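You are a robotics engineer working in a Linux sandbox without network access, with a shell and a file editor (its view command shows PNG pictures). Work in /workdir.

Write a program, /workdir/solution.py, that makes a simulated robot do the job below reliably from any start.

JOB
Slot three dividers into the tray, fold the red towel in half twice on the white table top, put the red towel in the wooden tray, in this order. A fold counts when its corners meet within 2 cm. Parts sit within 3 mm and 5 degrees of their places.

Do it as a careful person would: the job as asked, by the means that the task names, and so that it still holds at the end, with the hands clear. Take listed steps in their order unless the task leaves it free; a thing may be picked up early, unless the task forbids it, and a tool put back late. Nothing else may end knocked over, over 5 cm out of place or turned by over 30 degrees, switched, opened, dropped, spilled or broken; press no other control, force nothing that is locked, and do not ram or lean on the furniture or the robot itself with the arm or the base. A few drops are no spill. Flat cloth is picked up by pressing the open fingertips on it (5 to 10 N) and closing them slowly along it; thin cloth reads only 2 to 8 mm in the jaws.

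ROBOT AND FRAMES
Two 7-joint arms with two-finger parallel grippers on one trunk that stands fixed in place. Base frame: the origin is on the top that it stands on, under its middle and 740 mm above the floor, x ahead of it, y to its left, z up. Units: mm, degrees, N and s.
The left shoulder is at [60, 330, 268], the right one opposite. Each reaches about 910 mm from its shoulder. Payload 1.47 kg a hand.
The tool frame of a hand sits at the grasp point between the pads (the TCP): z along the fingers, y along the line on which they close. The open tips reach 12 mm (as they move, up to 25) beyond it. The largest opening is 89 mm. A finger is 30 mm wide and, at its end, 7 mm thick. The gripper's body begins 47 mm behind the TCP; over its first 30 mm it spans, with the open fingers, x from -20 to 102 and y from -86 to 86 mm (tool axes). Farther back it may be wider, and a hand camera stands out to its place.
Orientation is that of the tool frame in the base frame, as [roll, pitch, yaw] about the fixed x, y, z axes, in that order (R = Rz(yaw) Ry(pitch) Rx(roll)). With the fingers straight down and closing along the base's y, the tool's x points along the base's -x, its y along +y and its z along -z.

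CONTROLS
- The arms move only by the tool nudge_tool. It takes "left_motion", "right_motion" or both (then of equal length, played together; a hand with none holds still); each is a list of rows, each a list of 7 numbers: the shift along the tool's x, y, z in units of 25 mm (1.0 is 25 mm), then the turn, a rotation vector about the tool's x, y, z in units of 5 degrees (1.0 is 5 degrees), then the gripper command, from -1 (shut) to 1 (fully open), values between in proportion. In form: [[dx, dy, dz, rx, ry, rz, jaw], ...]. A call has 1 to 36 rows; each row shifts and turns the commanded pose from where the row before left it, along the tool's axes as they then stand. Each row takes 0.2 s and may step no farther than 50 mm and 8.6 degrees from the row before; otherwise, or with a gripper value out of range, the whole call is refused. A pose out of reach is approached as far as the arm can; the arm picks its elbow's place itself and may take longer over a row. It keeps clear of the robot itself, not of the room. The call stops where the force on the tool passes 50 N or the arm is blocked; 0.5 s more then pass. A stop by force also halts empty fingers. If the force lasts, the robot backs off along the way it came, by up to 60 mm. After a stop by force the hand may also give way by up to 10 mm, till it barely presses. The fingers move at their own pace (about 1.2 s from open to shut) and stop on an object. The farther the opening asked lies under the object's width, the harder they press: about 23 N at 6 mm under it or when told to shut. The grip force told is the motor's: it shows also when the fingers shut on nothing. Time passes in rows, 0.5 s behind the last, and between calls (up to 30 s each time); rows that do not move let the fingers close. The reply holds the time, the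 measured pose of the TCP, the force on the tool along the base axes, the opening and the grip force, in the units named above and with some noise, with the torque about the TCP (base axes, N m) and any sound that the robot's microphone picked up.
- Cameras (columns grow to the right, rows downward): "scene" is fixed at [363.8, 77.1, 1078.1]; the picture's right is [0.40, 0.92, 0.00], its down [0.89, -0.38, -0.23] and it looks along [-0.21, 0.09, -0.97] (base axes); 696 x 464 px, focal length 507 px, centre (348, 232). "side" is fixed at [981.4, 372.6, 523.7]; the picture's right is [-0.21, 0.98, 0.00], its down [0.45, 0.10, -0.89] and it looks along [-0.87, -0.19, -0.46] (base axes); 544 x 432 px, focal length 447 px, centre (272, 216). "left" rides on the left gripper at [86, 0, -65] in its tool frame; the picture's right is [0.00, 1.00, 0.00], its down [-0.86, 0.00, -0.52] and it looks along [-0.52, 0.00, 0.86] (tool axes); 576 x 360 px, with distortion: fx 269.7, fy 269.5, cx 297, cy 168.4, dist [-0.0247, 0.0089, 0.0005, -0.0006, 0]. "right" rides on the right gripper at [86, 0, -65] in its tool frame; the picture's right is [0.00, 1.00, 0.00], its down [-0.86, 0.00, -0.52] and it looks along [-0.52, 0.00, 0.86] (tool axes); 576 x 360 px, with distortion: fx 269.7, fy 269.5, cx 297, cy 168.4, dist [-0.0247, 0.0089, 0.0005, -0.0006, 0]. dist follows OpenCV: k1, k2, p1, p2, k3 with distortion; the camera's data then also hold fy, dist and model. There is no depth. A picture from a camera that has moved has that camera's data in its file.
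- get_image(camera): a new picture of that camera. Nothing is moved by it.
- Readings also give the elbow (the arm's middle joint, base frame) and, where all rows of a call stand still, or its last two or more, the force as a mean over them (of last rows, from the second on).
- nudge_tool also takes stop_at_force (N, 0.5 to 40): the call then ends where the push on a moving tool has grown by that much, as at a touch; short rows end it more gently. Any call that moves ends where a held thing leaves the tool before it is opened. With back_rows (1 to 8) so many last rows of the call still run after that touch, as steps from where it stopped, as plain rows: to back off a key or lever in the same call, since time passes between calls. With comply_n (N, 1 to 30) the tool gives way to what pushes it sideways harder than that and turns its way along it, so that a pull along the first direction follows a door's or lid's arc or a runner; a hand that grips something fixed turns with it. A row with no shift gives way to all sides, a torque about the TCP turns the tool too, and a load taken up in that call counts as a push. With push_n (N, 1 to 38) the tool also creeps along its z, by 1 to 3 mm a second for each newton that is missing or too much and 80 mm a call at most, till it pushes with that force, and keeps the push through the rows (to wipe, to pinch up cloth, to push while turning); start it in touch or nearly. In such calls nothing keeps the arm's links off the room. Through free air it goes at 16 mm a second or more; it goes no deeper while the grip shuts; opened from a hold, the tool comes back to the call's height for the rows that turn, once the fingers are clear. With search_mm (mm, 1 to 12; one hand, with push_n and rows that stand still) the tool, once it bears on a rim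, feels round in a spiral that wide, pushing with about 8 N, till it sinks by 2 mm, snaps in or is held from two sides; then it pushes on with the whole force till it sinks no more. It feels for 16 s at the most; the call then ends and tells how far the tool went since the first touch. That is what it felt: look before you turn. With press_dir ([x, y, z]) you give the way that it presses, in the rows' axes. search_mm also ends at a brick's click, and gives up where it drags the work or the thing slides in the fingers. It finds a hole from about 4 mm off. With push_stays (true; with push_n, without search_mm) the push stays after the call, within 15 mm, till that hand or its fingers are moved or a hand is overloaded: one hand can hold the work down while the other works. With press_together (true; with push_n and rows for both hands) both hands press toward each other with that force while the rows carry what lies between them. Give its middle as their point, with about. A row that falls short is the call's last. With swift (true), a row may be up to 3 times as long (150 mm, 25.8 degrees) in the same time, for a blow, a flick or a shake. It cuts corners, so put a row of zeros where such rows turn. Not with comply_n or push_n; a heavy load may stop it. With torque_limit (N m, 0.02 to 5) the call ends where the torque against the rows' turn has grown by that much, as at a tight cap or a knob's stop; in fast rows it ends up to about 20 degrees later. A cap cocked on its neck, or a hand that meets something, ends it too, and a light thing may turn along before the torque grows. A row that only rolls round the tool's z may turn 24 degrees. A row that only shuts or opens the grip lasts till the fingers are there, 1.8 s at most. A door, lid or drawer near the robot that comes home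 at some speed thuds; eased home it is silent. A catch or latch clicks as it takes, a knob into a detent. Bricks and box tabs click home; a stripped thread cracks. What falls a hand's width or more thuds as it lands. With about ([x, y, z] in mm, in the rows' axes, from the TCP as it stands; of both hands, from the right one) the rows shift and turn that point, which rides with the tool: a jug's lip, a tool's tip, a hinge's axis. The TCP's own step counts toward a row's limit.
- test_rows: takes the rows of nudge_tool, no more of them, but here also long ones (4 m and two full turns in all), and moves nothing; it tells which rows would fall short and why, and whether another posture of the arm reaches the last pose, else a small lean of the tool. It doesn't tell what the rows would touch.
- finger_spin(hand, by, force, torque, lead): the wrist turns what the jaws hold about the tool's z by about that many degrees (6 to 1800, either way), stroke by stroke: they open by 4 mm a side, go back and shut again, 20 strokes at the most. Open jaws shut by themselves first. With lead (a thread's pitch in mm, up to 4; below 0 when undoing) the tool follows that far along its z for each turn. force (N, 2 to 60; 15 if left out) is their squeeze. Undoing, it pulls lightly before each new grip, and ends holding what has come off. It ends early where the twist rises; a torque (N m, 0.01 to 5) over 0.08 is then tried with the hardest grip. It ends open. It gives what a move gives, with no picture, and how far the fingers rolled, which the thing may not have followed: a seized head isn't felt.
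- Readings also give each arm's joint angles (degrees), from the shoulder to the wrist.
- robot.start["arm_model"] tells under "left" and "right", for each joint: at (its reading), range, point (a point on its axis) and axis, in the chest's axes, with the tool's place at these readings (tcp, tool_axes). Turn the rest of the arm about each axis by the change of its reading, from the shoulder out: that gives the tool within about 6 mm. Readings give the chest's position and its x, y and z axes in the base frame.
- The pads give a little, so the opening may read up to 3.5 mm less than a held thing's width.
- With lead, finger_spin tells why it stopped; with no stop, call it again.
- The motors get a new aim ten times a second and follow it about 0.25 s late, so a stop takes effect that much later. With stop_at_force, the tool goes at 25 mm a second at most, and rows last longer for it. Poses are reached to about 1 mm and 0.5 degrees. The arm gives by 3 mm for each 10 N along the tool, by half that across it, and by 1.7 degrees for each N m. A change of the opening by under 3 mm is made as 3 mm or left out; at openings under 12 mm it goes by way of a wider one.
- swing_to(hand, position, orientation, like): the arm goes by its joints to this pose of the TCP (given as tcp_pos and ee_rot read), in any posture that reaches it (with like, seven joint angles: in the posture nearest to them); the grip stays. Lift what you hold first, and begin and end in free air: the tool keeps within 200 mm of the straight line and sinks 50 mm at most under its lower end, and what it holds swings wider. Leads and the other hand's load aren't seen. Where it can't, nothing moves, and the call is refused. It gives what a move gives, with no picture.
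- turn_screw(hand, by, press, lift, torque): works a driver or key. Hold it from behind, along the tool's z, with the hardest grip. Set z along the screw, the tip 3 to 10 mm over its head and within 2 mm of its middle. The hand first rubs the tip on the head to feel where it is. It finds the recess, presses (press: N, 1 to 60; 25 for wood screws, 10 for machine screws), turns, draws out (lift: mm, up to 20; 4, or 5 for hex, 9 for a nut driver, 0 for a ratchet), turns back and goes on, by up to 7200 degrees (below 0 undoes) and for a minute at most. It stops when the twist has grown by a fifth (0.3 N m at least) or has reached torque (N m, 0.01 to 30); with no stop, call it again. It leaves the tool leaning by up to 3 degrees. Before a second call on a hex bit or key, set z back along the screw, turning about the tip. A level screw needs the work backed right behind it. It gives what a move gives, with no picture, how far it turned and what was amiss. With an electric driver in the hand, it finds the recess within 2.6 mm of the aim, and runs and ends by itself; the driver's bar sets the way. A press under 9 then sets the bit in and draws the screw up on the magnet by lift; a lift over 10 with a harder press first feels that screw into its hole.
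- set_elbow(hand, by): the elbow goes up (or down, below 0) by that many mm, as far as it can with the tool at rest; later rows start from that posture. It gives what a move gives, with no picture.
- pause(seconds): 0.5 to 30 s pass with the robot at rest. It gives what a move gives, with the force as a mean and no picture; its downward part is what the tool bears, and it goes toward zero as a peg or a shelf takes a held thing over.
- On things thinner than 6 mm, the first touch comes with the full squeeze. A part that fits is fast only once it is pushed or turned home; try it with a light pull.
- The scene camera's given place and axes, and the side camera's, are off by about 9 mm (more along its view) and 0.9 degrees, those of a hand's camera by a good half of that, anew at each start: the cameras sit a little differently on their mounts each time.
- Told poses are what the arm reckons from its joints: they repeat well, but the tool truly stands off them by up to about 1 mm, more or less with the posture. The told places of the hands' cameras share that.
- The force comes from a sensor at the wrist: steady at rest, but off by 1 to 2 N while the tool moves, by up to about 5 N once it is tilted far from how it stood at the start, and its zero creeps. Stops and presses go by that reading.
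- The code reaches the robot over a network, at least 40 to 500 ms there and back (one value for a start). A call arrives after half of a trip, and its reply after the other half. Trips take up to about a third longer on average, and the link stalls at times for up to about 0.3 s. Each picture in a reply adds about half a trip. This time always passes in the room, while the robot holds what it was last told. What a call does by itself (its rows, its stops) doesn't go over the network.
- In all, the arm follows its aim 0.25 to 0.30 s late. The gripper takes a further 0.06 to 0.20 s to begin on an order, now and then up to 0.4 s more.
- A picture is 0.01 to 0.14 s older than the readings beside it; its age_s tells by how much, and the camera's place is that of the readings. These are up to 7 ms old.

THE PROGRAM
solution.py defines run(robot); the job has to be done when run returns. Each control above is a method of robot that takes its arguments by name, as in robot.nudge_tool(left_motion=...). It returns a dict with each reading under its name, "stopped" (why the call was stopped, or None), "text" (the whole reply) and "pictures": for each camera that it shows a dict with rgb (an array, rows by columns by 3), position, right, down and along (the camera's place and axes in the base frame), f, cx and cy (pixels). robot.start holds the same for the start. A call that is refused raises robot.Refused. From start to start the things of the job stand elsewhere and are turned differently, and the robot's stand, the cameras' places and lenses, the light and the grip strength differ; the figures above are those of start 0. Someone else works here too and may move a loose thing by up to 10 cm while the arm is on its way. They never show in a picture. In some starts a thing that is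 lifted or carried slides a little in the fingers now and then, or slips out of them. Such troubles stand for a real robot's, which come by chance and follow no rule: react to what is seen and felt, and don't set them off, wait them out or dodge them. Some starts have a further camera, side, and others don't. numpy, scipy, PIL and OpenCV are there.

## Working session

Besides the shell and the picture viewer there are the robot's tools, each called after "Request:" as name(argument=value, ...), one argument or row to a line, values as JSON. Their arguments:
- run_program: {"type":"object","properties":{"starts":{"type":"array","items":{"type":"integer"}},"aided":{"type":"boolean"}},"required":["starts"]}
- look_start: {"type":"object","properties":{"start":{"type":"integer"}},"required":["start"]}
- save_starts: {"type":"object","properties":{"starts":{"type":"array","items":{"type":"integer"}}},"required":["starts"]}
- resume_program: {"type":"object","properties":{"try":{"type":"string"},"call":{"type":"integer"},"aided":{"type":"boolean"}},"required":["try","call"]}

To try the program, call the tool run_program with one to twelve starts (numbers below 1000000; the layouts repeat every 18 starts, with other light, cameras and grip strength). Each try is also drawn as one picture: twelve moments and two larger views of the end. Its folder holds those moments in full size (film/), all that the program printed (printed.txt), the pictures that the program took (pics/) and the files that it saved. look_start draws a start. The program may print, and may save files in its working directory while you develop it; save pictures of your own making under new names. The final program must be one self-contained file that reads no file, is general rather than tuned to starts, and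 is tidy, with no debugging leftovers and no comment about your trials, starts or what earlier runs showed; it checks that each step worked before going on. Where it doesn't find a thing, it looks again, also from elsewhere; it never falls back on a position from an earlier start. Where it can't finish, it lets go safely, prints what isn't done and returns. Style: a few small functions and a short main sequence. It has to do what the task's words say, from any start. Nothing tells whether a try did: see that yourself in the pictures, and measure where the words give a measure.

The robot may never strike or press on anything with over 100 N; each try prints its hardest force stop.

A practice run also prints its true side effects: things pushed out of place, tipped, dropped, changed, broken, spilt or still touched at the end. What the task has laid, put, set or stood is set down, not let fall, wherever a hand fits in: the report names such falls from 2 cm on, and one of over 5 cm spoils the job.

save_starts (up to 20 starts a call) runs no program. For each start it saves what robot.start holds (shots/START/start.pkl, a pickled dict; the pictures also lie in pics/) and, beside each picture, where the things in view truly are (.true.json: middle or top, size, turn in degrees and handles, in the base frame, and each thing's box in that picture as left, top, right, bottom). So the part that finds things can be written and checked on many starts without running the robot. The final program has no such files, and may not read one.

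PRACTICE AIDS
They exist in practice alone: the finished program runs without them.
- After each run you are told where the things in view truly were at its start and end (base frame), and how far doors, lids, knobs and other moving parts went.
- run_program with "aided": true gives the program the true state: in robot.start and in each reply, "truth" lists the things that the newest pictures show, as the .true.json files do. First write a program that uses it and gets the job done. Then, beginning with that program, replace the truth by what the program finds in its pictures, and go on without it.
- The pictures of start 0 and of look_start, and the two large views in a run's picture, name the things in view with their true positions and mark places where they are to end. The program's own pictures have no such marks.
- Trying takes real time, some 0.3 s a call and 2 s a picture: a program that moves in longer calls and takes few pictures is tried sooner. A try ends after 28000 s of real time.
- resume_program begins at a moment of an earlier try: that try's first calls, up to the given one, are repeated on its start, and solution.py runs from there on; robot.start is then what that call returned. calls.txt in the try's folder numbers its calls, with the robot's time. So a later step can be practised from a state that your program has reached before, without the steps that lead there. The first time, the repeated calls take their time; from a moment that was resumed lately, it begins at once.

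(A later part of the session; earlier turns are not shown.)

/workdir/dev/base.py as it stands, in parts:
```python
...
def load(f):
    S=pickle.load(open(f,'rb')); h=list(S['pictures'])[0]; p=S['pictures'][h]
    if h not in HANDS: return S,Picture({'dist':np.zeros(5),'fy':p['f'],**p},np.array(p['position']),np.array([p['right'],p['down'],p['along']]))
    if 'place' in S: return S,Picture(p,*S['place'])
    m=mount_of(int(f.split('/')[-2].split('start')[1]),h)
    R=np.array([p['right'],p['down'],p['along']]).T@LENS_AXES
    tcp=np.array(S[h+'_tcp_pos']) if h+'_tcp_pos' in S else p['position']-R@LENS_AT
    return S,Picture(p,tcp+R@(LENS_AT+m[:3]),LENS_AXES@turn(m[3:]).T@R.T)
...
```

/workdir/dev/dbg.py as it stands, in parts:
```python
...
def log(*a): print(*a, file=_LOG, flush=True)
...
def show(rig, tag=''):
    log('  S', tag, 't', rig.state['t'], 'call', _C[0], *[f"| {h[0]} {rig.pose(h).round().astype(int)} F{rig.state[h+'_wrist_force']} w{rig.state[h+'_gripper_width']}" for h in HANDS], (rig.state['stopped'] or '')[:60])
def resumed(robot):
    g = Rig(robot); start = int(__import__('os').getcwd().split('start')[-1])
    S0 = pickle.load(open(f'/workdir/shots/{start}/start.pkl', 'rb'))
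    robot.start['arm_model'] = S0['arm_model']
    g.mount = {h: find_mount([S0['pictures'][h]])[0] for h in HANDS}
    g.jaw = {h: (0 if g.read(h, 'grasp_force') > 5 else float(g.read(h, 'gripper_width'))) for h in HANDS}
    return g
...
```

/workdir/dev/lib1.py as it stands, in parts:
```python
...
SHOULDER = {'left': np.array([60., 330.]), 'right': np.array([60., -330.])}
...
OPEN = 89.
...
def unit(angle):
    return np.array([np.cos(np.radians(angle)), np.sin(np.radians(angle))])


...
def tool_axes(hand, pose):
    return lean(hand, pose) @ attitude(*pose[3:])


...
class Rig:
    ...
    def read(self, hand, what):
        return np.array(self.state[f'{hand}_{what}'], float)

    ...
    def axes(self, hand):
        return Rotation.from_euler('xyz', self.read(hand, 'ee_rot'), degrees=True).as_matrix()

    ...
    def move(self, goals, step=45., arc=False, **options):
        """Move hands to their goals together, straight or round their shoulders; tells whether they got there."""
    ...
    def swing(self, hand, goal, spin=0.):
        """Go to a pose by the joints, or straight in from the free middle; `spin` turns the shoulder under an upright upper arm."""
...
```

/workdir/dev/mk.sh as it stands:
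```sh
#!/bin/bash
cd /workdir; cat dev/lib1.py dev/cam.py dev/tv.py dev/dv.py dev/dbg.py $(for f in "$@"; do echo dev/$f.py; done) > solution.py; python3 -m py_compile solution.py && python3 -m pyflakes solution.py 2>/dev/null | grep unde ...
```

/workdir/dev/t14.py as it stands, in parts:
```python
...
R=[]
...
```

```bash
cd /workdir; cat dev/cam.py; cat dev/dv.py
```

```text
# ---------------------------------------------------------------- cameras
LENS_AT = np.array([86., 0., -64.5])
LENS_AXES = np.array([[0., 1., 0.], [-.856, 0., -.517], [-.517, 0., .856]])
FINGER = np.array([[[-12.6, 43.67, -20], [-12.6, 43.67, 6]], [[-10, 43.73, 11.2], [10, 43.55, 10.92]],
                   [[16.8, 46.9, 10.5], [16.8, 48.9, 10.55]], [[17.5, 50.3, 7], [17.5, 50.3, 0]],
                   [[10, 56.8, -9], [10, 56.9, -18]]])       # outline of an open finger as its camera sees it


def turn(rotvec):
    return Rotation.from_rotvec(rotvec, degrees=True).as_matrix()


class Picture:
    def __init__(self, data, position, axes):
        self.data, self.position, self.axes = data, position, axes

    @cached_property
    def gray(self):
        return cv2.GaussianBlur(self.data['rgb'].astype(np.float32).mean(2), (0, 0), .6)

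    @cached_property
    def colour(self):
        """Per pixel: log brightness, redness and yellowness, all zero on the white table."""
        L = np.log(cv2.GaussianBlur(self.data['rgb'].astype(np.float32), (0, 0), .7) + 4)
        light, red, yellow = L.mean(2), L[..., 0] - L[..., 1], L[..., 1] - L[..., 2]
        white = light > np.percentile(light, 80)
        return [c - np.median(c[white]) for c in (light, red, yellow)]

    @cached_property
    def pale(self):
        """Per pixel: about 1 on the dividers' pale wood and 0 on all else."""
        light, red, yellow = self.colour
        return np.maximum((yellow - 1.5 * red) * np.exp(light) / .15, -.2)

    @cached_property
    def brown(self):
        light, red, _ = self.colour
        return np.float32((light < -.45) & (np.abs(cv2.blur(red, (3, 3)) - .36) < .24))

    def project(self, points):
        d = self.data
        Y = (points - self.position) @ self.axes.T
        x, y = (Y[..., i] / np.maximum(Y[..., 2], 1e-3) for i in (0, 1))
        k1, k2, p1, p2, _ = d['dist']
        r2 = np.minimum(x * x + y * y, 4)
        g = 1 + r2 * (k1 + r2 * k2)
        return np.stack([d['f'] * (x * g + 2 * p1 * x * y + p2 * (r2 + 2 * x * x)) + d['cx'],
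                         d['fy'] * (y * g + p1 * (r2 + 2 * y * y) + 2 * p2 * x * y) + d['cy']], -1)

    def rays(self, pixels):
        d = self.data
        K = np.array([[d['f'], 0, d['cx']], [0, d['fy'], d['cy']], [0, 0, 1]])
        flat = cv2.undistortPoints(np.array(pixels, float).reshape(-1, 1, 2), K, np.array(d['dist'], float))[:, 0]
        rays = np.c_[flat, np.ones(len(flat))] @ self.axes
        return rays / np.linalg.norm(rays, axis=1, keepdims=True)

    def hit(self, pixels, z):
        """Points at height z that these pixels show."""
        rays = self.rays(pixels)
        return self.position + rays * ((z - self.position[2]) / rays[:, 2:])


def meeting(origins, rays):
    """The point nearest to some rays, and its mean distance from them."""
    across = [np.eye(3) - np.outer(ray, ray) for ray in rays]
    point = np.linalg.solve(sum(across), sum(A @ origin for A, origin in zip(across, origins)))
    return point, np.mean([np.linalg.norm(A @ (point - origin)) for A, origin in zip(across, origins)])


def pick(image, pixels):
    """Values of an image at pixel places; NaN outside of it."""
    flat = pixels.reshape(-1, 2).T[::-1]
    return map_coordinates(image, flat, order=1, cval=np.nan).reshape(pixels.shape[:-1])


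def along(segments, spacing, least=2):
    """Points on line segments, and for each a point a little farther on."""
    points = [(a + (b - a) * s, a + (b - a) * (s + .001)) for a, b in segments
              for n in [int(np.linalg.norm(b - a) / spacing) + least] for s in (np.arange(n) + .5) / n]
    return np.array(points).transpose(1, 0, 2)


def normals(pixels, onward):
    t = onward - pixels
    return t[:, ::-1] * [1, -1] / np.linalg.norm(t, axis=1, keepdims=True)


def steepest(image, pixels, normal, reach):
    """Places near `pixels` where the image rises most steeply along `normal`, and that slope."""
    s = np.arange(-reach - .5, reach + .6, .25)
    profile = pick(image, pixels[:, None] + normal[:, None] * s[:, None])
    slope = gaussian_filter1d(np.nan_to_num(np.gradient(profile, .25, axis=1)), 2.5, axis=1)
    k, i = slope[:, 1:-1].argmax(1) + 1, np.arange(len(pixels))
    a, b, c = slope[i, k - 1], slope[i, k], slope[i, k + 1]
    offset = s[k] + .25 * np.clip((a - c) / np.minimum(2 * (a - 2 * b + c), -1e-9), -1, 1)
    return pixels + normal * offset[:, None], b * np.isfinite(profile).all(1)


def fit_edges(views, guess, reaches, prior, least):
    """Fit parameters so that model edges lie on rising edges of images; gives them and the share of edge found.

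    `views` lists (image, model); model(q) gives pixels on the edges and pixels a little farther on, clockwise.
    """
    q = np.array(guess, float)
    for reach in reaches:
        found = []
        for image, model in views:
            pixels, onward = model(q)
            normal = normals(pixels, onward)
            found.append((model, normal, *steepest(image, pixels, normal, reach)))

        def miss(p):
            return np.concatenate([((model(p)[0] - seen) * normal).sum(1) * (slope > least)
                                   for model, normal, seen, slope in found] + [(p - guess) * prior])

        fit = least_squares(miss, q, loss='cauchy', f_scale=reach / 6, diff_step=1e-5, max_nfev=30)
        q = fit.x
    slopes = np.concatenate([f[3] for f in found])
    return q, np.sum((slopes > least) & (np.abs(fit.fun[:len(slopes)]) < .8)) / max(1, np.sum(slopes != 0))


def find_mount(shots):
    """Shift and turn of a hand camera on its mount, from pictures of its own open fingers."""
    outline = along(np.r_[FINGER, FINGER[:, ::-1] * [1, -1, 1]], 1.2)

    def model(m):
        return Picture(shots[0], LENS_AT + m[:3], LENS_AXES @ turn(m[3:]).T).project(outline)

    images = [Picture(shot, None, None).gray for shot in shots]
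    light, normal = np.log(np.max(images, axis=0) + 5), normals(*model(np.zeros(6)))

    def contrast(m):
        pixels = model(m)[0]
        return np.nansum(np.minimum(pick(light, pixels + 4 * normal) - pick(light, pixels - 4 * normal), .4))

    shifts = product(range(-14, 15, 2), range(-14, 15, 2), range(-12, 13, 4))
    guess = max((np.r_[LENS_AXES.T @ shift, 0, 0, 0] for shift in shifts), key=contrast)
    return fit_edges([(image, model) for image in images], guess, (7, 4, 2.5), [0, 0, 0, .6, .6, .6], 3)


def box(*size):
    return np.array(list(product((-.5, .5), repeat=3))) * size


def outline_of(pic, corners, middle, axes):
    """The edges of a convex body that bound it in a picture, clockwise, in the body's own axes."""
    Y = (middle + corners @ axes.T - pic.position) @ pic.axes.T
    hull = cv2.convexHull((Y[:, :2] / Y[:, 2:]).astype(np.float32), returnPoints=False)[:, 0]
    return np.stack([corners[hull], corners[np.roll(hull, -1)]], 1)


# ---------------------------------------------------------------- seeing the tray and the dividers
TRAY, DIVIDER = box(374, 215, 40), np.r_[box(198, 6, 40), box(190, 6, 48)]
SLOTS = (147.5, 112.5, 77.5)                          # from the tray's middle
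Tray = namedtuple('Tray', 'middle heading')           # the heading leads toward the slots
Divider = namedtuple('Divider', 'middle axes share')  # axes: length, thickness and height, as of a tool that holds its faces


def best_patch(pic, image, z, spot, reach, sizes, pull=0.):
    """Contrast, middle, heading and width of the level rectangle that stands out most; `pull` favours one through `spot`."""
    s = np.arange(-reach, reach + 1, 2.)
    plan = np.float32(np.nan_to_num(pick(image, pic.project(lifted(spot + grid(s, s), z))), nan=.3))
    found = []
    for heading in range(-90, 90, 2):
        turned = cv2.warpAffine(plan, cv2.getRotationMatrix2D((reach / 2, reach / 2), -heading, 1), plan.shape)
        for size in sizes:
            cells = np.int32(size)[::-1] // 4 * 2 + 1
            inner, outer = (cv2.boxFilter(turned, -1, n, normalize=False) for n in (cells, cells + 10))
            contrast = inner / cells.prod() - (outer - inner) / ((cells + 10).prod() - cells.prod())
            i, j = np.unravel_index(np.argmax(contrast - pull * np.abs(s)), plan.shape)
            found.append((contrast[i, j] - pull * abs(s[j]), contrast[i, j], spot + quadrant(heading) @ s[[i, j]], heading, size[1]))
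    return max(found, key=lambda patch: patch[0])[1:]


def see_tray(pic, known=None):
    """The tray in a picture, or None. Its slots lie at the end with the pale ribs, or at the same end as known."""
    spot = known.middle if known else pic.hit([[297, 168]], 40)[0, :2]
    contrast, middle, heading, _ = best_patch(pic, pic.brown, 40, spot, 380 if known else 520, [(376, 216)])
    log('tray', contrast, middle, heading) #D
    if contrast < .4:
        return None
    outline = along(outline_of(pic, TRAY, np.r_[middle, 20], turn([0, 0, heading])), 3)

    def model(q):
        return pic.project(np.r_[q[:2], 20] + outline @ turn([0, 0, q[2]]).T)

    q, _ = fit_edges([(-cv2.blur(pic.brown, (3, 3)), model)], np.r_[middle, heading], (14, 5), .05, .1)
    q, share = fit_edges([(pic.gray, model)], q, (3, 1.5), .05, 4)
    log('rim', np.round(q, 2).tolist(), share) #D
    if known:
        return Tray(q[:2], heading_near(q[2], known.heading))
    ribs = grid(np.arange(66, 160, 2), [-95, -92, 92, 95])
    lights = [pick(pic.colour[0], pic.project(lifted(q[:2] + ribs @ quadrant(q[2] + end).T, 38))) for end in (0, 180)]
    ripples = [np.nan_to_num(np.diff(light, axis=0)).std() for light in lights]
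    log('ribs', ripples) #D
    return Tray(q[:2], q[2] + 180 * np.argmax(ripples))


def fit_divider(pics, middle, axes, reaches, prior, shine=0.):
    """Refine a divider's place on its outline; `prior` holds back its shift, its turn and how much thicker it may look.

    `shine` lets brightness count beside colour, for a dark background.
    """
    def model(pic):
        outline = along(outline_of(pic, DIVIDER, middle, axes), 3, 5)
        return lambda q: pic.project(middle + (q[:3] + outline * [1, 1 + q[6] / 6, 1] @ turn(q[3:6]).T) @ axes.T)

    images = [-np.minimum(pic.pale, 1 if not shine else .7) - shine * pic.gray / np.percentile(pic.gray, 90) for pic in pics]
    for reach in reaches:
        q, share = fit_edges(list(zip(images, map(model, pics))), np.zeros(7), [reach], np.array(prior), .08)
        middle, axes = middle + axes @ q[:3], axes @ turn(q[3:6])
    return Divider(middle, axes, share)


def in_slot(tray, slot):
    """A divider as it sits in a slot, its length pointing away from the robot."""
    heading = heading_near(tray.heading + 90, 90 * np.sign(tray.middle[1]))
    return Divider(np.r_[tray.middle + slot * unit(tray.heading), 30], attitude(heading), 1.)


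def is_seated(pic, place):
    """Whether a divider's top edge shows all along a slot, and no farther."""
    x = np.arange(-106, 107.)
    top = pick(pic.pale, pic.project(place.middle + lifted(grid(x, np.arange(-3, 4)), -24) @ place.axes.T)).max(1) > .2
    log('seated', top[np.abs(x) < 92].mean(), x[top].min(initial=0), x[top].max(initial=0)) #D
    return top[np.abs(x) < 92].mean() > .9 and top[np.abs(x) > 101].sum() < 3


def spot_divider(pic, spot, reach, seated, pull=0.):
    """Rough middle, heading and width of a divider that isn't one of the seated ones, or None."""
    image = np.clip(pic.pale / .6, 0, 1)
    for middle, axes, _ in seated:
        cv2.fillConvexPoly(image, cv2.convexHull(np.int32(pic.project(middle + box(204, 12, 52) @ axes.T))), 0)
    contrast, *patch = best_patch(pic, image, 30, spot, reach, ((214, 7), (214, 20), (200, 34), (182, 44)), pull)
    log('spot', contrast, *patch) #D
    return patch if contrast > .35 else None


def held_divider(pic, tcp, axes):
    """The divider in the fingers, from its edges and the front end that the hand's own camera sees."""
    x = np.arange(10, 88, .5)
    strip = pick(pic.pale, pic.project(tcp + lifted(grid(x, [-1, 0, 1]), 49) @ axes.T)).mean(1)
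    end = x[np.argmax(np.cumsum(np.clip(np.nan_to_num(strip), 0, .6) - .25))]
    return fit_divider([pic], tcp + axes @ [end - 99, 0, 25], axes, (8, 4, 2), [.02, .1, .1, 1, .1, .1, 30], 2)
```

```bash
cd /workdir; grep -E 'SETBACK|^divider|REFUS|SHORT|STOP|ELBOW|  S ' runs/055_start14/log.txt | cut -c1-230 | head -60
```

```text
divider [107.  145.   28.6] 0.7528735632183908 False right [134.7 156.7  53.6  23.   -0.    0. ] 30
  S gripped t 37.6 call 22 | l [492 488 440  20   0   0] F[-0.6, 0.1, -0.4] w88.9 | r [134 157  53  23   0   0] F[-0.1, -0.2, 0.3] w5.9 
  S down -0.9 lever 0.05 t 51.5 call 29 | l [492 488 440  20   0   0] F[-0.7, 0.1, -0.4] w88.9 | r [ 325 -581   55  -90   -3    0] F[0.3, -0.3, 0.7] w5.9 stopped in row 12 (right hand): the force on the tool change
REFUSED right [ 38.1 212.  170.   22.   20.    0. ] it found no way there; nothing moved
SHORT 71.6 right hand out of reach, approached as far as the arm can: row 5 (row 5: the arm would meet the other arm; short by 18.0 mm and 0.0 degrees)
divider [ 75.9 219.4  28. ] 0.5666666666666667 False right [  20.8  196.    53.3 -157.     0.3   -0.1] 60
REFUSED right [ 21.4 196.  143.3 203.    0.3  -0.1] it found no way there; nothing moved
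SHORT 79.7 right hand out of reach, approached as far as the arm can: row 7 (row 7: the arm would meet the other arm; short by 25.0 mm and 0.0 degrees)
SHORT 80.6 right hand out of reach, approached as far as the arm can: row 1 (row 1: the arm would meet the other arm; short by 19.0 mm and 0.0 degrees)
SHORT 81.5 right hand out of reach, approached as far as the arm can: row 1 (row 1: the arm would meet the other arm; short by 10.0 mm and 0.0 degrees)
  S gripped t 83.0 call 48 | l [492 488 440  20   0   0] F[-0.9, 0.3, -0.5] w88.9 | r [  43  184  144 -157    0    0] F[0.5, 0.0, 0.2] w0.0 
SETBACK a divider was missed 85.5 50
REFUSED right [ 36.8 213.1 170.   22.   20.    0. ] it found no way there; nothing moved
SHORT 106.5 right hand out of reach, approached as far as the arm can: row 6 (row 6: the arm would meet the other arm; short by 27.0 mm and 0.0 degrees)
divider [ 76.3 219.3  28.3] 0.5333333333333333 False right [  21.2  195.9   53.5 -157.     0.3   -0.1] 60
REFUSED right [ 21.6 195.9 143.5 203.    0.3  -0.1] it found no way there; nothing moved
SHORT 114.6 right hand out of reach, approached as far as the arm can: row 7 (row 7: the arm would meet the other arm; short by 25.0 mm and 0.0 degrees)
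SHORT 115.5 right hand out of reach, approached as far as the arm can: row 1 (row 1: the arm would meet the other arm; short by 18.0 mm and 0.0 degrees)
SHORT 116.3 right hand out of reach, approached as far as the arm can: row 1 (row 1: the arm would meet the other arm; short by 12.0 mm and 0.0 degrees)
  S gripped t 117.6 call 68 | l [492 487 440  20   0   0] F[-0.9, 0.3, -0.4] w88.9 | r [  43  184  144 -157    0    0] F[0.3, 0.3, 0.3] w0.0 
SETBACK a divider was missed 120.0 70
REFUSED right [ 37.9 214.3 170.   22.   20.    0. ] it found no way there; nothing moved
SHORT 138.9 right hand out of reach, approached as far as the arm can: row 6 (row 6: the arm would meet the other arm; short by 28.0 mm and 0.0 degrees)
divider [ 76.  219.   28.7] 0.6142857142857143 False right [  20.7  195.7   53.7 -157.2   -0.    -0.1] 60
REFUSED right [ 20.8 195.6 143.7 202.8  -0.   -0.1] it found no way there; nothing moved
SHORT 147.1 right hand out of reach, approached as far as the arm can: row 7 (row 7: the arm would meet the other arm; short by 25.0 mm and 0.0 degrees)
SHORT 148.0 right hand out of reach, approached as far as the arm can: row 1 (row 1: the arm would meet the other arm; short by 18.0 mm and 0.0 degrees)
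SHORT 148.9 right hand out of reach, approached as far as the arm can: row 1 (row 1: the arm would meet the other arm; short by 12.0 mm and 0.0 degrees)
  S gripped t 150.4 call 88 | l [492 487 440  20   0   0] F[-0.6, 0.2, -0.3] w88.9 | r [  43  185  146 -157    0    0] F[0.0, 0.0, 0.1] w0.0 
SETBACK a divider was missed 152.7 90
REFUSED right [ 37.8 213.4 170.   22.   20.    0. ] it found no way there; nothing moved
SHORT 172.5 right hand out of reach, approached as far as the arm can: row 6 (row 6: the arm would meet the other arm; short by 25.0 mm and 0.0 degrees)
divider [ 76.1 219.3  28.2] 0.5333333333333333 False right [  20.9  196.    53.3 -157.1    0.1   -0.1] 60
REFUSED right [ 21.2 195.9 143.3 202.9   0.1  -0.1] it found no way there; nothing moved
SHORT 180.6 right hand out of reach, approached as far as the arm can: row 7 (row 7: the arm would meet the other arm; short by 25.0 mm and 0.0 degrees)
SHORT 181.5 right hand out of reach, approached as far as the arm can: row 1 (row 1: the arm would meet the other arm; short by 18.0 mm and 0.0 degrees)
SHORT 182.4 right hand out of reach, approached as far as the arm can: row 1 (row 1: the arm would meet the other arm; short by 12.0 mm and 0.0 degrees)
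  S gripped t 183.6 call 108 | l [492 487 440  20   0   0] F[-0.7, 0.1, -0.3] w88.9 | r [  42  185  145 -157    0    0] F[0.1, 0.2, 0.1] w0.0 
SETBACK a divider was missed 186.0 110
REFUSED right [ 38.3 212.6 170.   22.   20.    0. ] it found no way there; nothing moved
SHORT 206.0 right hand out of reach, approached as far as the arm can: row 6 (row 6: the arm would meet the other arm; short by 25.0 mm and 0.0 degrees)
divider [ 76.4 219.7  28. ] 0.5523809523809524 False right [  21.5  195.7   53.2 -157.     0.2   -1.4] 60
REFUSED right [ 22.7 193.9 143.1 203.    0.2  -1.4] it found no way there; nothing moved
SHORT 214.1 right hand out of reach, approached as far as the arm can: row 7 (row 7: the arm would meet the other arm; short by 15.0 mm and 0.0 degrees)
SHORT 215.0 right hand out of reach, approached as far as the arm can: row 1 (row 1: the arm would meet the other arm; short by 17.0 mm and 0.0 degrees)
SHORT 215.9 right hand out of reach, approached as far as the arm can: row 1 (row 1: the arm would meet the other arm; short by 11.0 mm and 0.0 degrees)
  S gripped t 217.3 call 128 | l [492 487 440  20   0   0] F[-0.9, 0.2, -0.5] w88.9 | r [  36  187  143 -157    0   -1] F[-0.2, 0.3, 0.0] w0.0 
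SETBACK a divider was missed 219.7 130
REFUSED right [ 37.4 212.6 170.   22.   20.    0. ] it found no way there; nothing moved
SHORT 240.0 right hand out of reach, approached as far as the arm can: row 6 (row 6: the arm would meet the other arm; short by 27.0 mm and 0.0 degrees)
divider [ 76.3 219.7  28.8] 0.5952380952380952 False right [  21.   196.2   53.7 -157.    -0.1   -0.1] 60
REFUSED right [ 21.  196.1 143.7 203.   -0.1  -0.1] it found no way there; nothing moved
SHORT 249.7 right hand out of reach, approached as far as the arm can: row 7 (row 7: the arm would meet the other arm; short by 26.0 mm and 0.0 degrees)
SHORT 250.6 right hand out of reach, approached as far as the arm can: row 1 (row 1: the arm would meet the other arm; short by 17.0 mm and 0.0 degrees)
SHORT 251.5 right hand out of reach, approached as far as the arm can: row 1 (row 1: the arm would meet the other arm; short by 10.0 mm and 0.0 degrees)
  S gripped t 253.0 call 148 | l [492 487 440  20   0   0] F[-1.0, 0.2, -0.4] w88.9 | r [  45  184  143 -157    0    0] F[0.0, 0.1, 0.4] w0.0 
SETBACK a divider was missed 255.3 150
REFUSED right [ 36.8 214.1 170.   22.   20.    0. ] it found no way there; nothing moved
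SHORT 274.7 right hand out of reach, approached as far as the arm can: row 6 (row 6: the arm would meet the other arm; short by 28.0 mm and 0.0 degrees)
divider [ 75.5 219.5  28.4] 0.5714285714285714 False right [  20.5  195.5   53.4 -157.1    0.1   -1.5] 60
```

```bash
cd /workdir; grep -E 'SETBACK|^divider|REFUS|SHORT|STOP|ELBOW|  S |^held' runs/055_start8/log.txt | cut -c1-230 | head -70
```

```text
divider [308.5 -93.5  27.9] 0.8045977011494253 False left [ 333.2 -110.5   52.9  -34.6   -0.    -0. ] 30
  S gripped t 36.1 call 20 | l [ 333 -111   52  -35    0    0] F[-0.1, 0.5, 0.0] w5.9 | r [ 492 -488  440  -20    0    0] F[-0.5, -0.2, 0.1] w88.8 
held [-29.8  -0.1  31.9] [0.  8.9 0.1] 0.8285714285714286 place [ 74.  550.7  30. ]
  S down -1.2 lever 0.10 t 49.9 call 27 | l [ 73 586  56  90  -9   0] F[-1.0, -2.6, 7.3] w5.9 | r [ 492 -488  440  -20    0    0] F[-0.4, -0.1, 0.1] w88.8 
divider [ 285.3 -125.8   28.5] 0.8793103448275862 False left [ 310.  -142.8   53.4  -34.6   -0.     0. ] 30
  S gripped t 75.2 call 42 | l [ 310 -143   54  -34    0    0] F[0.6, 0.2, 0.2] w5.9 | r [ 492 -488  440  -20    0    0] F[-0.4, -0.1, 0.0] w88.8 
STOP 82.4 stopped in row 11 (left hand): the held thing left the tool; the commanded pose is now the measured one
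SETBACK a divider slipped or was out of reach 82.4 45
divider [284.6 394.8  27.5] 0.8730703259005146 True left [300.9 413.3  53.8  58.8  14.    9.4] 30
  S gripped t 106.3 call 62 | l [302 414  56  59  14   9] F[1.5, -0.2, 0.8] w47.9 | r [ 492 -488  440  -20    0    0] F[-0.4, 0.1, -0.2] w88.8 
  S handed t 132.7 call 72 | l [270   1 151 180  -1  45] F[-1.5, 2.3, 0.2] w47.9 | r [365 -32 153  -1   0  45] F[-0.1, -2.0, -0.2] w5.9 
SHORT 142.5 left hand out of reach, approached as far as the arm can: row 30 (row 30: joint 6, 7 at its end (1 is at the shoulder); short by 2.0 mm and 5.0 degrees)
SHORT 143.4 left hand out of reach, approached as far as the arm can: row 1 (row 1: joint 6, 7 at its end (1 is at the shoulder); short by 3.0 mm and 6.0 degrees)
  S handed t 170.9 call 86 | l [366   0 181   0   0   0] F[0.6, 0.3, 0.2] w0.0 | r [268  -2 146 179   1   0] F[-0.1, 0.1, 0.1] w5.9 
SETBACK a divider was missed by the other hand 170.9 86
REFUSED right [ 461.8 -193.2  293.    79.7    0.5    0.1] it found no way there; nothing moved
SHORT 172.7 right hand out of reach, approached as far as the arm can: row 1 (row 1: the arm would meet the other arm; short by 23.0 mm and 7.0 degrees)
REFUSED left [381.7 415.6 214.9  45.    5.9   0. ] it found no way there; nothing moved
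ELBOW nudge_tool left [-196.0, 480.1, 300.1] [-156, 91, 139, 151, -53, 111, 77]
STOP 180.5 stopped in row 22 (left hand): the arm was blocked; the commanded pose is now the measured one
ELBOW swing_to left [-200.0, 468.9, 311.0] [-158, 89, 139, 152, -52, 109, 76]
ELBOW swing_to left [-200.0, 468.9, 311.0] [-158, 89, 139, 152, -52, 109, 76]
divider [ 262.2 -158.8   28.7] 0.8390804597701149 False left [ 286.8 -175.9   53.7  -34.7   -0.    -0. ] 30
  S gripped t 206.1 call 104 | l [ 287 -176   54  -35    0    0] F[0.5, 0.2, 0.0] w5.9 | r [ 492 -487  440  -20    0    0] F[-0.2, 0.1, 0.1] w5.9 
ELBOW nudge_tool left [-162.9, 212.9, 426.7] [-35, -64, -42, 169, -48, 66, 49]
SETBACK the tray was lost from view 214.4 108
ELBOW nudge_tool left [-163.1, 214.0, 426.8] [-35, -64, -43, 168, -47, 66, 49]
SETBACK the tray was lost from view 215.7 110
ELBOW nudge_tool left [-162.0, 213.0, 427.0] [-35, -64, -42, 169, -47, 66, 49]
SETBACK the tray was lost from view 216.9 112
ELBOW nudge_tool left [-162.0, 213.0, 427.0] [-35, -64, -42, 169, -47, 66, 49]
SETBACK the tray was lost from view 218.1 114
ELBOW nudge_tool left [-163.1, 211.8, 426.9] [-36, -65, -43, 168, -47, 66, 49]
SETBACK the tray was lost from view 219.3 116
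ELBOW nudge_tool left [-163.0, 213.0, 427.1] [-35, -64, -42, 168, -47, 66, 49]
SETBACK the tray was lost from view 220.5 118
ELBOW nudge_tool left [-163.0, 211.1, 426.0] [-36, -65, -42, 169, -47, 66, 49]
SETBACK the tray was lost from view 221.7 120
ELBOW nudge_tool left [-161.8, 212.0, 426.8] [-36, -65, -42, 169, -47, 66, 49]
SETBACK the tray was lost from view 222.9 122
ELBOW nudge_tool left [-162.1, 213.1, 428.0] [-35, -64, -43, 168, -47, 66, 49]
SETBACK the tray was lost from view 224.2 124
ELBOW nudge_tool left [-165.8, 210.9, 421.0] [-35, -66, -43, 169, -48, 67, 49]
held [-37.    0.5  52.8] [-1.2  9.4  0.1] 0.9090909090909091 place [ 43.3 709.8  30. ]
  S down -2.4 lever -0.16 t 235.2 call 133 | l [ 45 756  74  88 -10   1] F[-1.0, 0.7, 3.6] w5.9 | r [ 492 -487  440  -20    0    0] F[-0.3, 0.2, 0.0] w5.9 
SETBACK no further divider is in view 282.2 162
```

```bash
cd /workdir; sed -n '68,110p' runs/055_start8/calls.txt | cut -c1-200; ls runs/055_start8 | tr '\n' ' '; ls runs/055_start8/film; cat dev/sv.py; cat dev/lg.py
```

```text
68 124.4 s nudge_tool
69 126.3 s swing_to
70 128.0 s nudge_tool
71 131.0 s nudge_tool
72 132.7 s nudge_tool
73 134.1 s nudge_tool
74 135.5 s nudge_tool
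75 142.5 s nudge_tool
76 143.4 s nudge_tool
77 149.3 s swing_to
78 152.0 s swing_to
79 154.2 s nudge_tool
80 159.9 s nudge_tool
81 161.2 s nudge_tool
82 162.8 s swing_to
83 164.4 s swing_to
84 166.8 s nudge_tool
85 169.4 s nudge_tool
86 170.9 s nudge_tool
87 171.7 s nudge_tool
88 172.7 s nudge_tool
89 174.8 s nudge_tool
90 180.5 s nudge_tool
91 180.7 s get_image
92 184.9 s swing_to
93 188.2 s swing_to
94 192.6 s swing_to
95 195.4 s swing_to
96 195.5 s get_image
97 198.1 s swing_to
98 198.2 s get_image
99 199.9 s swing_to
100 202.4 s nudge_tool
101 204.7 s nudge_tool
102 206.1 s nudge_tool
103 207.8 s nudge_tool
104 211.0 s nudge_tool
105 214.4 s nudge_tool
106 214.5 s get_image
107 215.7 s nudge_tool
108 215.8 s get_image
109 216.9 s nudge_tool
110 217.0 s get_image
calls.txt film film.png log.txt pics printed.txt snap_001_left_findtray.pkl snap_002_left_findtray.pkl snap_003_left_inspecttray.pkl snap_004_left_lookouts.pkl snap_005_left_locatedivider.pkl snap_006_left_insertdivider.pkl snap_007_left_inspecttray.pkl snap_008_left_lookouts.pkl snap_009_left_locatedivider.pkl snap_010_left_inspecttray.pkl snap_011_left_locatedivider.pkl snap_012_left_locatedivider.pkl snap_013_left_locatedivider.pkl snap_014_left_locatedivider.pkl snap_015_left_inspecttray.pkl snap_016_left_lookouts.pkl snap_017_left_locatedivider.pkl snap_018_left_insertdivider.pkl snap_019_left_insertdivider.pkl snap_020_left_insertdivider.pkl snap_021_left_insertdivider.pkl snap_022_left_insertdivider.pkl snap_023_left_insertdivider.pkl snap_024_left_insertdivider.pkl snap_025_left_insertdivider.pkl snap_026_left_insertdivider.pkl snap_027_left_insertdivider.pkl snap_028_left_insertdivider.pkl snap_029_left_insertdivider.pkl snap_030_left_inspecttray.pkl snap_031_left_inspecttray.pkl snap_032_left_findtray.pkl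 snap_033_left_findtray.pkl snap_034_left_inspecttray.pkl snap_035_left_lookouts.pkl snap_036_left_lookouts.pkl snap_037_left_lookouts.pkl snap_038_left_lookouts.pkl snap_039_right_lookouts.pkl solution.py 00_0s.png
01_19s.png
02_38s.png
03_56s.png
04_74s.png
05_91s.png
06_121s.png
07_143s.png
08_171s.png
09_205s.png
10_241s.png
11_282s.png
# raw snaps: sv.py runs cols pats scale
exec(open('/workdir/dev/base.py').read())
cols=int(sys.argv[2]); sc=float(sys.argv[4]) if len(sys.argv)>4 else 1
ims=[];labs=[]
for f in files(sys.argv[1],sys.argv[3]):
    s,pic=load(f); C=own(s); im=pic.data['rgb'][:,:,::-1]; k=sc*(.78 if 'scene' in f else 1)
    im=cv2.resize(np.clip(im*(200/np.percentile(im,90)),0,255).astype(np.uint8),None,fx=k,fy=k,interpolation=cv2.INTER_AREA)
    if C is not None:
        for i,(u,v) in enumerate((pic.project(C)*k).clip(-999,2999).astype(int).tolist()):
            cv2.circle(im,(u,v),2,(0,255,0),-1); cv2.putText(im,str(i),(u+5,v),0,.5,(255,0,0),1)
    ims.append(im); labs.append(f.split('/')[-2].split('_start')[1]+' '+f.split('/')[-1][5:-4])
mont(ims,'/workdir/view/a.png',cols,1,labs)
# compact log: lg.py runs regex-to-keep
import sys,glob,re
for d in [d for r in sys.argv[1].split(',') for d in sorted(glob.glob('/workdir/runs/'+r))]:
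    out=[]
    for l in open(d+'/log.txt'):
        if not re.search(sys.argv[2],l): continue
        l=re.sub(r'F\[[^]]*\]|array|np\.\w+|\.0\b','',l); l=re.sub(r'(\d\d\.\d)\d+',r'\1',l); l=re.sub(r',? +',' ',l).strip()
        out.append(l[:int(sys.argv[3]) if len(sys.argv)>3 else 140])
    print('---',d.split('/')[-1]); print('\n'.join(out))
```

```bash
cd /workdir; python3 - <<'E'
import cv2,numpy as np,pickle,glob
ims=[cv2.imread(f'runs/055_start8/film/{n}.png') for n in ('06_121s','07_143s','08_171s','09_205s')]
print([i.shape for i in ims])
ims=[cv2.resize(i,None,fx=.9,fy=.9) for i in ims]
cv2.imwrite('view/a.png',np.vstack([np.hstack(ims[:2]),np.hstack(ims[2:])]))
for f in sorted(glob.glob('runs/055_start8/snap_01[3-8]*')):
    s=pickle.load(open(f,'rb')); print(f[-30:],s['t'],s['left_joint angles'],s['right_joint angles'])
E
```

```text
[(400, 640, 3), (400, 640, 3), (400, 640, 3), (400, 640, 3)]
nap_013_left_locatedivider.pkl 94.1 [-18.6, -59.0, 0.4, 168.6, -8.2, 77.1, 40.3] [-98.5, 5.3, 83.4, 80.7, -5.3, 98.6, 3.9]
nap_014_left_locatedivider.pkl 96.0 [9.5, -41.9, 0.8, 164.0, -20.9, 55.6, 78.9] [-98.6, 5.2, 83.4, 80.8, -5.3, 98.6, 3.9]
/snap_015_left_inspecttray.pkl 180.5 [-156.3, 91.6, 139.5, 151.9, -53.4, 111.4, 77.8] [35.5, -8.8, 21.6, 140.2, 5.2, 49.0, -126.0]
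rt8/snap_016_left_lookouts.pkl 195.4 [57.0, -10.3, 2.8, 106.9, -10.1, 77.6, 61.7] [-100.1, 4.8, 84.5, 81.1, -4.6, 98.3, 3.6]
nap_017_left_locatedivider.pkl 198.1 [61.8, 1.6, 11.2, 130.5, -23.0, 34.2, 56.4] [-100.2, 4.7, 84.5, 81.1, -4.6, 98.3, 3.5]
nap_018_left_insertdivider.pkl 214.4 [-35.9, -64.9, -42.8, 169.1, -48.0, 66.7, 49.6] [-100.1, 4.7, 84.4, 81.1, -4.6, 98.3, 3.5]
```

View /workdir/view/a.png

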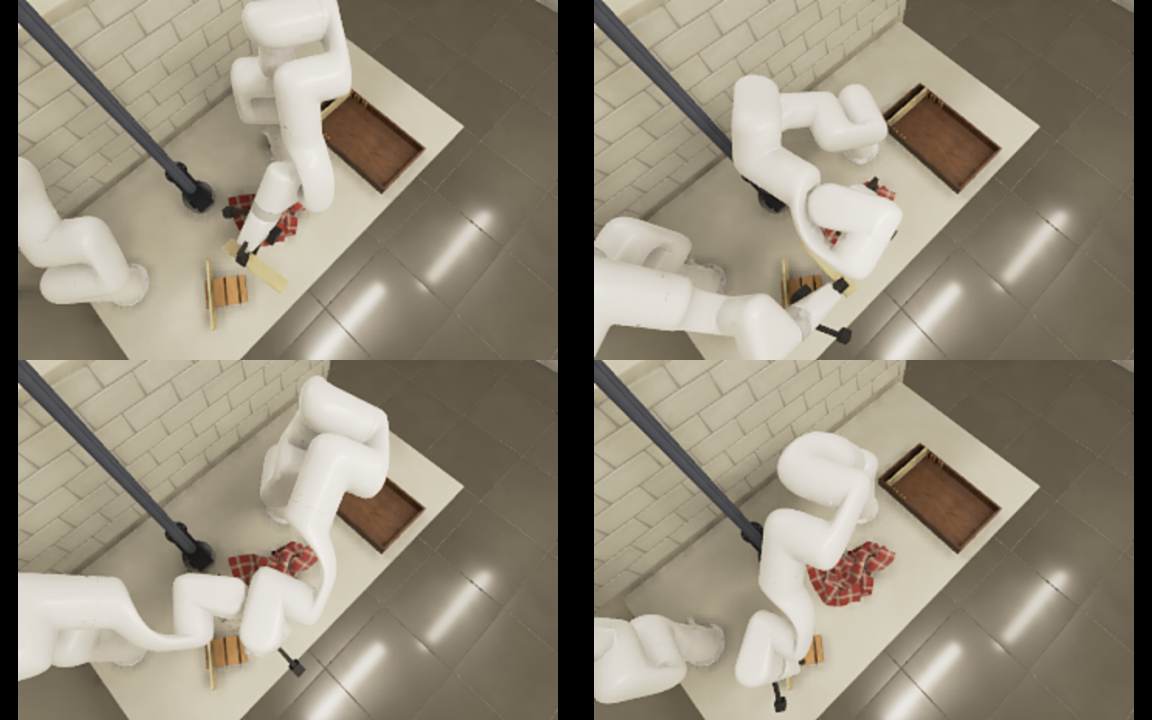

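```bash
cd /workdir; sed -n '36,48p' runs/055_start14/calls.txt; cat > dev/x16.py <<'E'
def rows_to(rig, hand, poses):
    frames = [(rig.read(hand, 'tcp_pos'), rig.axes(hand))] + [(p[:3], tool_axes(hand, p)) for p in poses]
    return [np.r_[(q - p) @ R / 25, Rotation.from_matrix(R.T @ Q).as_rotvec(degrees=True) / 5, 2 * rig.jaw[hand] / OPEN - 1].tolist() for (p, R), (q, Q) in zip(frames, frames[1:])]
@guarded
def run(robot):
    rig = resumed(robot)
    show(rig)
    rig.jaw['right'] = 26
    rig.move({'right': [270, 150, 170, 23]})
    show(rig)
    for spin, az in ((85, 20), (0, 20), (85, 60), (45, 20), (120, 20)):
        rig.swing('left', [*(SHOULDER['left'] + 460 * unit(az)), 440, az], spin); log('spin', spin, az, rig.state['left_joint angles'])
        for offset in (60, 80):
            for pitch in (0, -15, -25):
                pose = np.r_[np.array([76, 219.5]) + offset * unit(23), 53, 23, pitch, 0]
                r = robot.test_rows(right_motion=rows_to(rig, 'right', [pose + [60, 0, 100, 0, 0, 0], pose + [0, 0, 60, 0, 0, 0], pose]))
                log(offset, pitch, {k: v for k, v in r.items() if k != 'pictures'})
E
dev/mk.sh x16
```

```text
36 62.9 s swing_to
37 65.5 s swing_to
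38 65.7 s get_image
39 69.1 s swing_to
40 71.6 s nudge_tool
41 71.8 s get_image
42 77.6 s swing_to
43 79.7 s nudge_tool
44 80.6 s nudge_tool
45 81.5 s nudge_tool
46 83.0 s nudge_tool
47 84.4 s nudge_tool
48 85.5 s nudge_tool
```

Request:
resume_program(
  try="055_start14",
  call=38,
)

```text
start 14: the program ran to its end; ended at 83 s after 36 calls; force stops 1, the hardest at 75 N; side effects: none; picture: runs/056_start14/film.png
truly, at the start (base frame, mm): tray divider middle [76.0, 220.0, 30.0], turned 23.0 degrees; tray divider middle [92.0, 183.0, 30.0], turned 23.0 degrees; tray divider middle [107.0, 146.0, 30.0], turned 23.0 degrees; red towel middle [225.0, -77.0, 20.0], its own corners [[122.0, -147.0, 1.0], [220.0, -180.0, 4.0], [356.0, -34.0, 1.0], [181.0, 56.0, 1.0]], 29% lying open; white table top top [300.0, -200.0, 0.0], turned -90.0 degrees; wooden tray top [126.0, -550.0, 6.0], turned -90.0 degrees; wooden tray middle [178.0, -550.0, 20.0], turned -90.0 degrees
truly, at the end (base frame, mm): tray divider middle [76.0, 220.0, 30.0], turned 23.0 degrees; tray divider middle [92.0, 183.0, 30.0], turned 23.0 degrees; tray divider middle [326.0, -550.0, 30.0], turned -90.0 degrees; red towel middle [225.0, -77.0, 20.0], its own corners [[122.0, -147.0, 1.0], [220.0, -180.0, 4.0], [356.0, -34.0, 1.0], [181.0, 56.0, 1.0]], 29% lying open; white table top top [300.0, -200.0, 0.0], turned -90.0 degrees; wooden tray top [126.0, -550.0, 6.0], turned -90.0 degrees; slotted block middle [92.0, 183.0, 11.0], turned 23.0 degrees
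```

```bash
cd /workdir; cut -c1-330 runs/056_start14/log.txt | head -50
```

```text
  S  t 65.7 call 0 | l [492 487 440  20   0   0] F[-0.7, 0.8, -0.4] w88.9 | r [320  39 369   0  12   0] F[0.0, -0.2, 0.0] w88.9 
  S  t 68.6 call 1 | l [492 487 440  20   0   0] F[-0.8, 0.4, -0.6] w88.9 | r [270 151 170  23   0   0] F[0.2, 0.0, 0.2] w26.0 
spin 85 20 [59.6, 5.4, -84.7, 80.9, 5.5, 98.6, -4.4]
60 0 {'stopped': None, 'text': 'right hand would fall short: row 2, 3 (row 2: the arm would meet the other arm; short by 23.0 mm and 0.0 degrees; no clear posture reaches the last pose from here; it does with the tool turned by [28.0, 12.0, 0.0] degrees about the base axes)', 'right hand would fall short': 'row 2, 3 (row 2: the 
60 -15 {'stopped': None, 'text': "right hand would fall short: row 2, 3 (row 2: the arm would meet the robot's body; short by 17.0 mm and 0.0 degrees; no clear posture reaches the last pose from here; it does with the tool turned by [13.0, 6.0, -4.0] degrees about the base axes)", 'right hand would fall short': "row 2, 3 (row 2:
60 -25 {'stopped': None, 'text': "right hand would fall short: row 2, 3 (row 2: the arm would meet the robot's body; short by 12.0 mm and 0.0 degrees; no clear posture reaches the last pose from here; it does with the tool turned by [12.0, 5.0, -6.0] degrees about the base axes)", 'right hand would fall short': "row 2, 3 (row 2:
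80 0 {'stopped': None, 'text': 'right hand would fall short: row 2, 3 (row 2: the arm would meet the other arm; short by 11.0 mm and 0.0 degrees; no clear posture reaches the last pose from here; it does with the tool turned by [14.0, 6.0, 0.0] degrees about the base axes)', 'right hand would fall short': 'row 2, 3 (row 2: the a
80 -15 {'stopped': None, 'text': 'every row is in reach', 'every row is in reach': ''}
80 -25 {'stopped': None, 'text': 'every row is in reach', 'every row is in reach': ''}
spin 0 20 [16.2, 1.0, -36.9, 80.9, 0.7, 98.4, -0.5]
60 0 {'stopped': None, 'text': 'right hand would fall short: row 2, 3 (row 2: the arm would meet the other arm; short by 24.0 mm and 0.0 degrees; no clear posture reaches the last pose from here; it does with the tool turned by [28.0, 12.0, 0.0] degrees about the base axes)', 'right hand would fall short': 'row 2, 3 (row 2: the 
60 -15 {'stopped': None, 'text': "right hand would fall short: row 2, 3 (row 2: the arm would meet the robot's body; short by 17.0 mm and 0.0 degrees; no clear posture reaches the last pose from here; it does with the tool turned by [13.0, 6.0, -4.0] degrees about the base axes)", 'right hand would fall short': "row 2, 3 (row 2:
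60 -25 {'stopped': None, 'text': "right hand would fall short: row 2, 3 (row 2: the arm would meet the robot's body; short by 12.0 mm and 0.0 degrees; no clear posture reaches the last pose from here; it does with the tool turned by [12.0, 5.0, -6.0] degrees about the base axes)", 'right hand would fall short': "row 2, 3 (row 2:
80 0 {'stopped': None, 'text': 'right hand would fall short: row 2, 3 (row 2: the arm would meet the other arm; short by 11.0 mm and 0.0 degrees; no clear posture reaches the last pose from here; it does with the tool turned by [14.0, 6.0, 0.0] degrees about the base axes)', 'right hand would fall short': 'row 2, 3 (row 2: the a
80 -15 {'stopped': None, 'text': 'every row is in reach', 'every row is in reach': ''}
80 -25 {'stopped': None, 'text': 'every row is in reach', 'every row is in reach': ''}
STOP 75.4 stopped (left hand): the force on the tool passed its limit at 75 N (the readings are from after the stop); the commanded pose is now the measured one
spin 85 60 [29.0, 0.0, -66.9, 83.4, -4.6, 95.5, -2.6]
60 0 {'stopped': None, 'text': 'right hand would fall short: row 2, 3 (row 2: the arm would meet the other arm; short by 21.0 mm and 0.0 degrees; no clear posture reaches the last pose from here; it does with the tool turned by [28.0, 12.0, 0.0] degrees about the base axes)', 'right hand would fall short': 'row 2, 3 (row 2: the 
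60 -15 {'stopped': None, 'text': "right hand would fall short: row 2, 3 (row 2: the arm would meet the robot's body; short by 15.0 mm and 0.0 degrees; no clear posture reaches the last pose from here; it does with the tool turned by [13.0, 6.0, -4.0] degrees about the base axes)", 'right hand would fall short': "row 2, 3 (row 2:
60 -25 {'stopped': None, 'text': "right hand would fall short: row 2, 3 (row 2: the arm would meet the robot's body; short by 9.0 mm and 0.0 degrees; no clear posture reaches the last pose from here; it does with the tool turned by [13.0, 5.0, -6.0] degrees about the base axes)", 'right hand would fall short': "row 2, 3 (row 2: 
80 0 {'stopped': None, 'text': "right hand would fall short: row 2, 3 (row 2: the arm would meet the robot's body; short by 9.0 mm and 0.0 degrees; no clear posture reaches the last pose from here; it does with the tool turned by [14.0, 6.0, 0.0] degrees about the base axes)", 'right hand would fall short': "row 2, 3 (row 2: the
80 -15 {'stopped': None, 'text': 'every row is in reach', 'every row is in reach': ''}
80 -25 {'stopped': None, 'text': 'every row is in reach', 'every row is in reach': ''}
spin 45 20 [35.5, 0.8, -56.3, 81.3, 0.7, 98.1, -0.8]
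60 0 {'stopped': None, 'text': 'right hand would fall short: row 2, 3 (row 2: the arm would meet the other arm; short by 23.0 mm and 0.0 degrees; no clear posture reaches the last pose from here; it does with the tool turned by [28.0, 12.0, 0.0] degrees about the base axes)', 'right hand would fall short': 'row 2, 3 (row 2: the 
60 -15 {'stopped': None, 'text': "right hand would fall short: row 2, 3 (row 2: the arm would meet the robot's body; short by 17.0 mm and 0.0 degrees; no clear posture reaches the last pose from here; it does with the tool turned by [13.0, 6.0, -4.0] degrees about the base axes)", 'right hand would fall short': "row 2, 3 (row 2:
60 -25 {'stopped': None, 'text': "right hand would fall short: row 2, 3 (row 2: the arm would meet the robot's body; short by 11.0 mm and 0.0 degrees; no clear posture reaches the last pose from here; it does with the tool turned by [13.0, 5.0, -6.0] degrees about the base axes)", 'right hand would fall short': "row 2, 3 (row 2:
80 0 {'stopped': None, 'text': 'right hand would fall short: row 2, 3 (row 2: the arm would meet the other arm; short by 11.0 mm and 0.0 degrees; no clear posture reaches the last pose from here; it does with the tool turned by [14.0, 6.0, 0.0] degrees about the base axes)', 'right hand would fall short': 'row 2, 3 (row 2: the a
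80 -15 {'stopped': None, 'text': "right hand would fall short: row 3 (row 3: the arm would meet the robot's body; short by 4.0 mm and 0.0 degrees; no clear posture reaches the last pose from here; it does with the tool turned by [13.0, 6.0, -4.0] degrees about the base axes)", 'right hand would fall short': "row 3 (row 3: the ar
80 -25 {'stopped': None, 'text': 'every row is in reach', 'every row is in reach': ''}
spin 120 20 [95.1, -2.3, -113.1, 80.7, -2.2, 98.5, 1.5]
60 0 {'stopped': None, 'text': 'right hand would fall short: row 2, 3 (row 2: the arm would meet the other arm; short by 23.0 mm and 0.0 degrees; no clear posture reaches the last pose from here; it does with the tool turned by [28.0, 12.0, 0.0] degrees about the base axes)', 'right hand would fall short': 'row 2, 3 (row 2: the 
60 -15 {'stopped': None, 'text': "right hand would fall short: row 2, 3 (row 2: the arm would meet the robot's body; short by 17.0 mm and 0.0 degrees; no clear posture reaches the last pose from here; it does with the tool turned by [13.0, 6.0, -4.0] degrees about the base axes)", 'right hand would fall short': "row 2, 3 (row 2:
60 -25 {'stopped': None, 'text': "right hand would fall short: row 2, 3 (row 2: the arm would meet the robot's body; short by 11.0 mm and 0.0 degrees; no clear posture reaches the last pose from here; it does with the tool turned by [13.0, 5.0, -6.0] degrees about the base axes)", 'right hand would fall short': "row 2, 3 (row 2:
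80 0 {'stopped': None, 'text': 'right hand would fall short: row 2, 3 (row 2: the arm would meet the other arm; short by 11.0 mm and 0.0 degrees; no clear posture reaches the last pose from here; it does with the tool turned by [14.0, 6.0, 0.0] degrees about the base axes)', 'right hand would fall short': 'row 2, 3 (row 2: the a
80 -15 {'stopped': None, 'text': "right hand would fall short: row 3 (row 3: the arm would meet the robot's body; short by 4.0 mm and 0.0 degrees; no clear posture reaches the last pose from here; it does with the tool turned by [13.0, 6.0, -4.0] degrees about the base axes)", 'right hand would fall short': "row 3 (row 3: the ar
80 -25 {'stopped': None, 'text': 'every row is in reach', 'every row is in reach': ''}
```

```bash
cd /workdir; python3 dev/sv.py 055_start8 2 '_017,_018,_029,_030' 1
```

```text
(no output)
```

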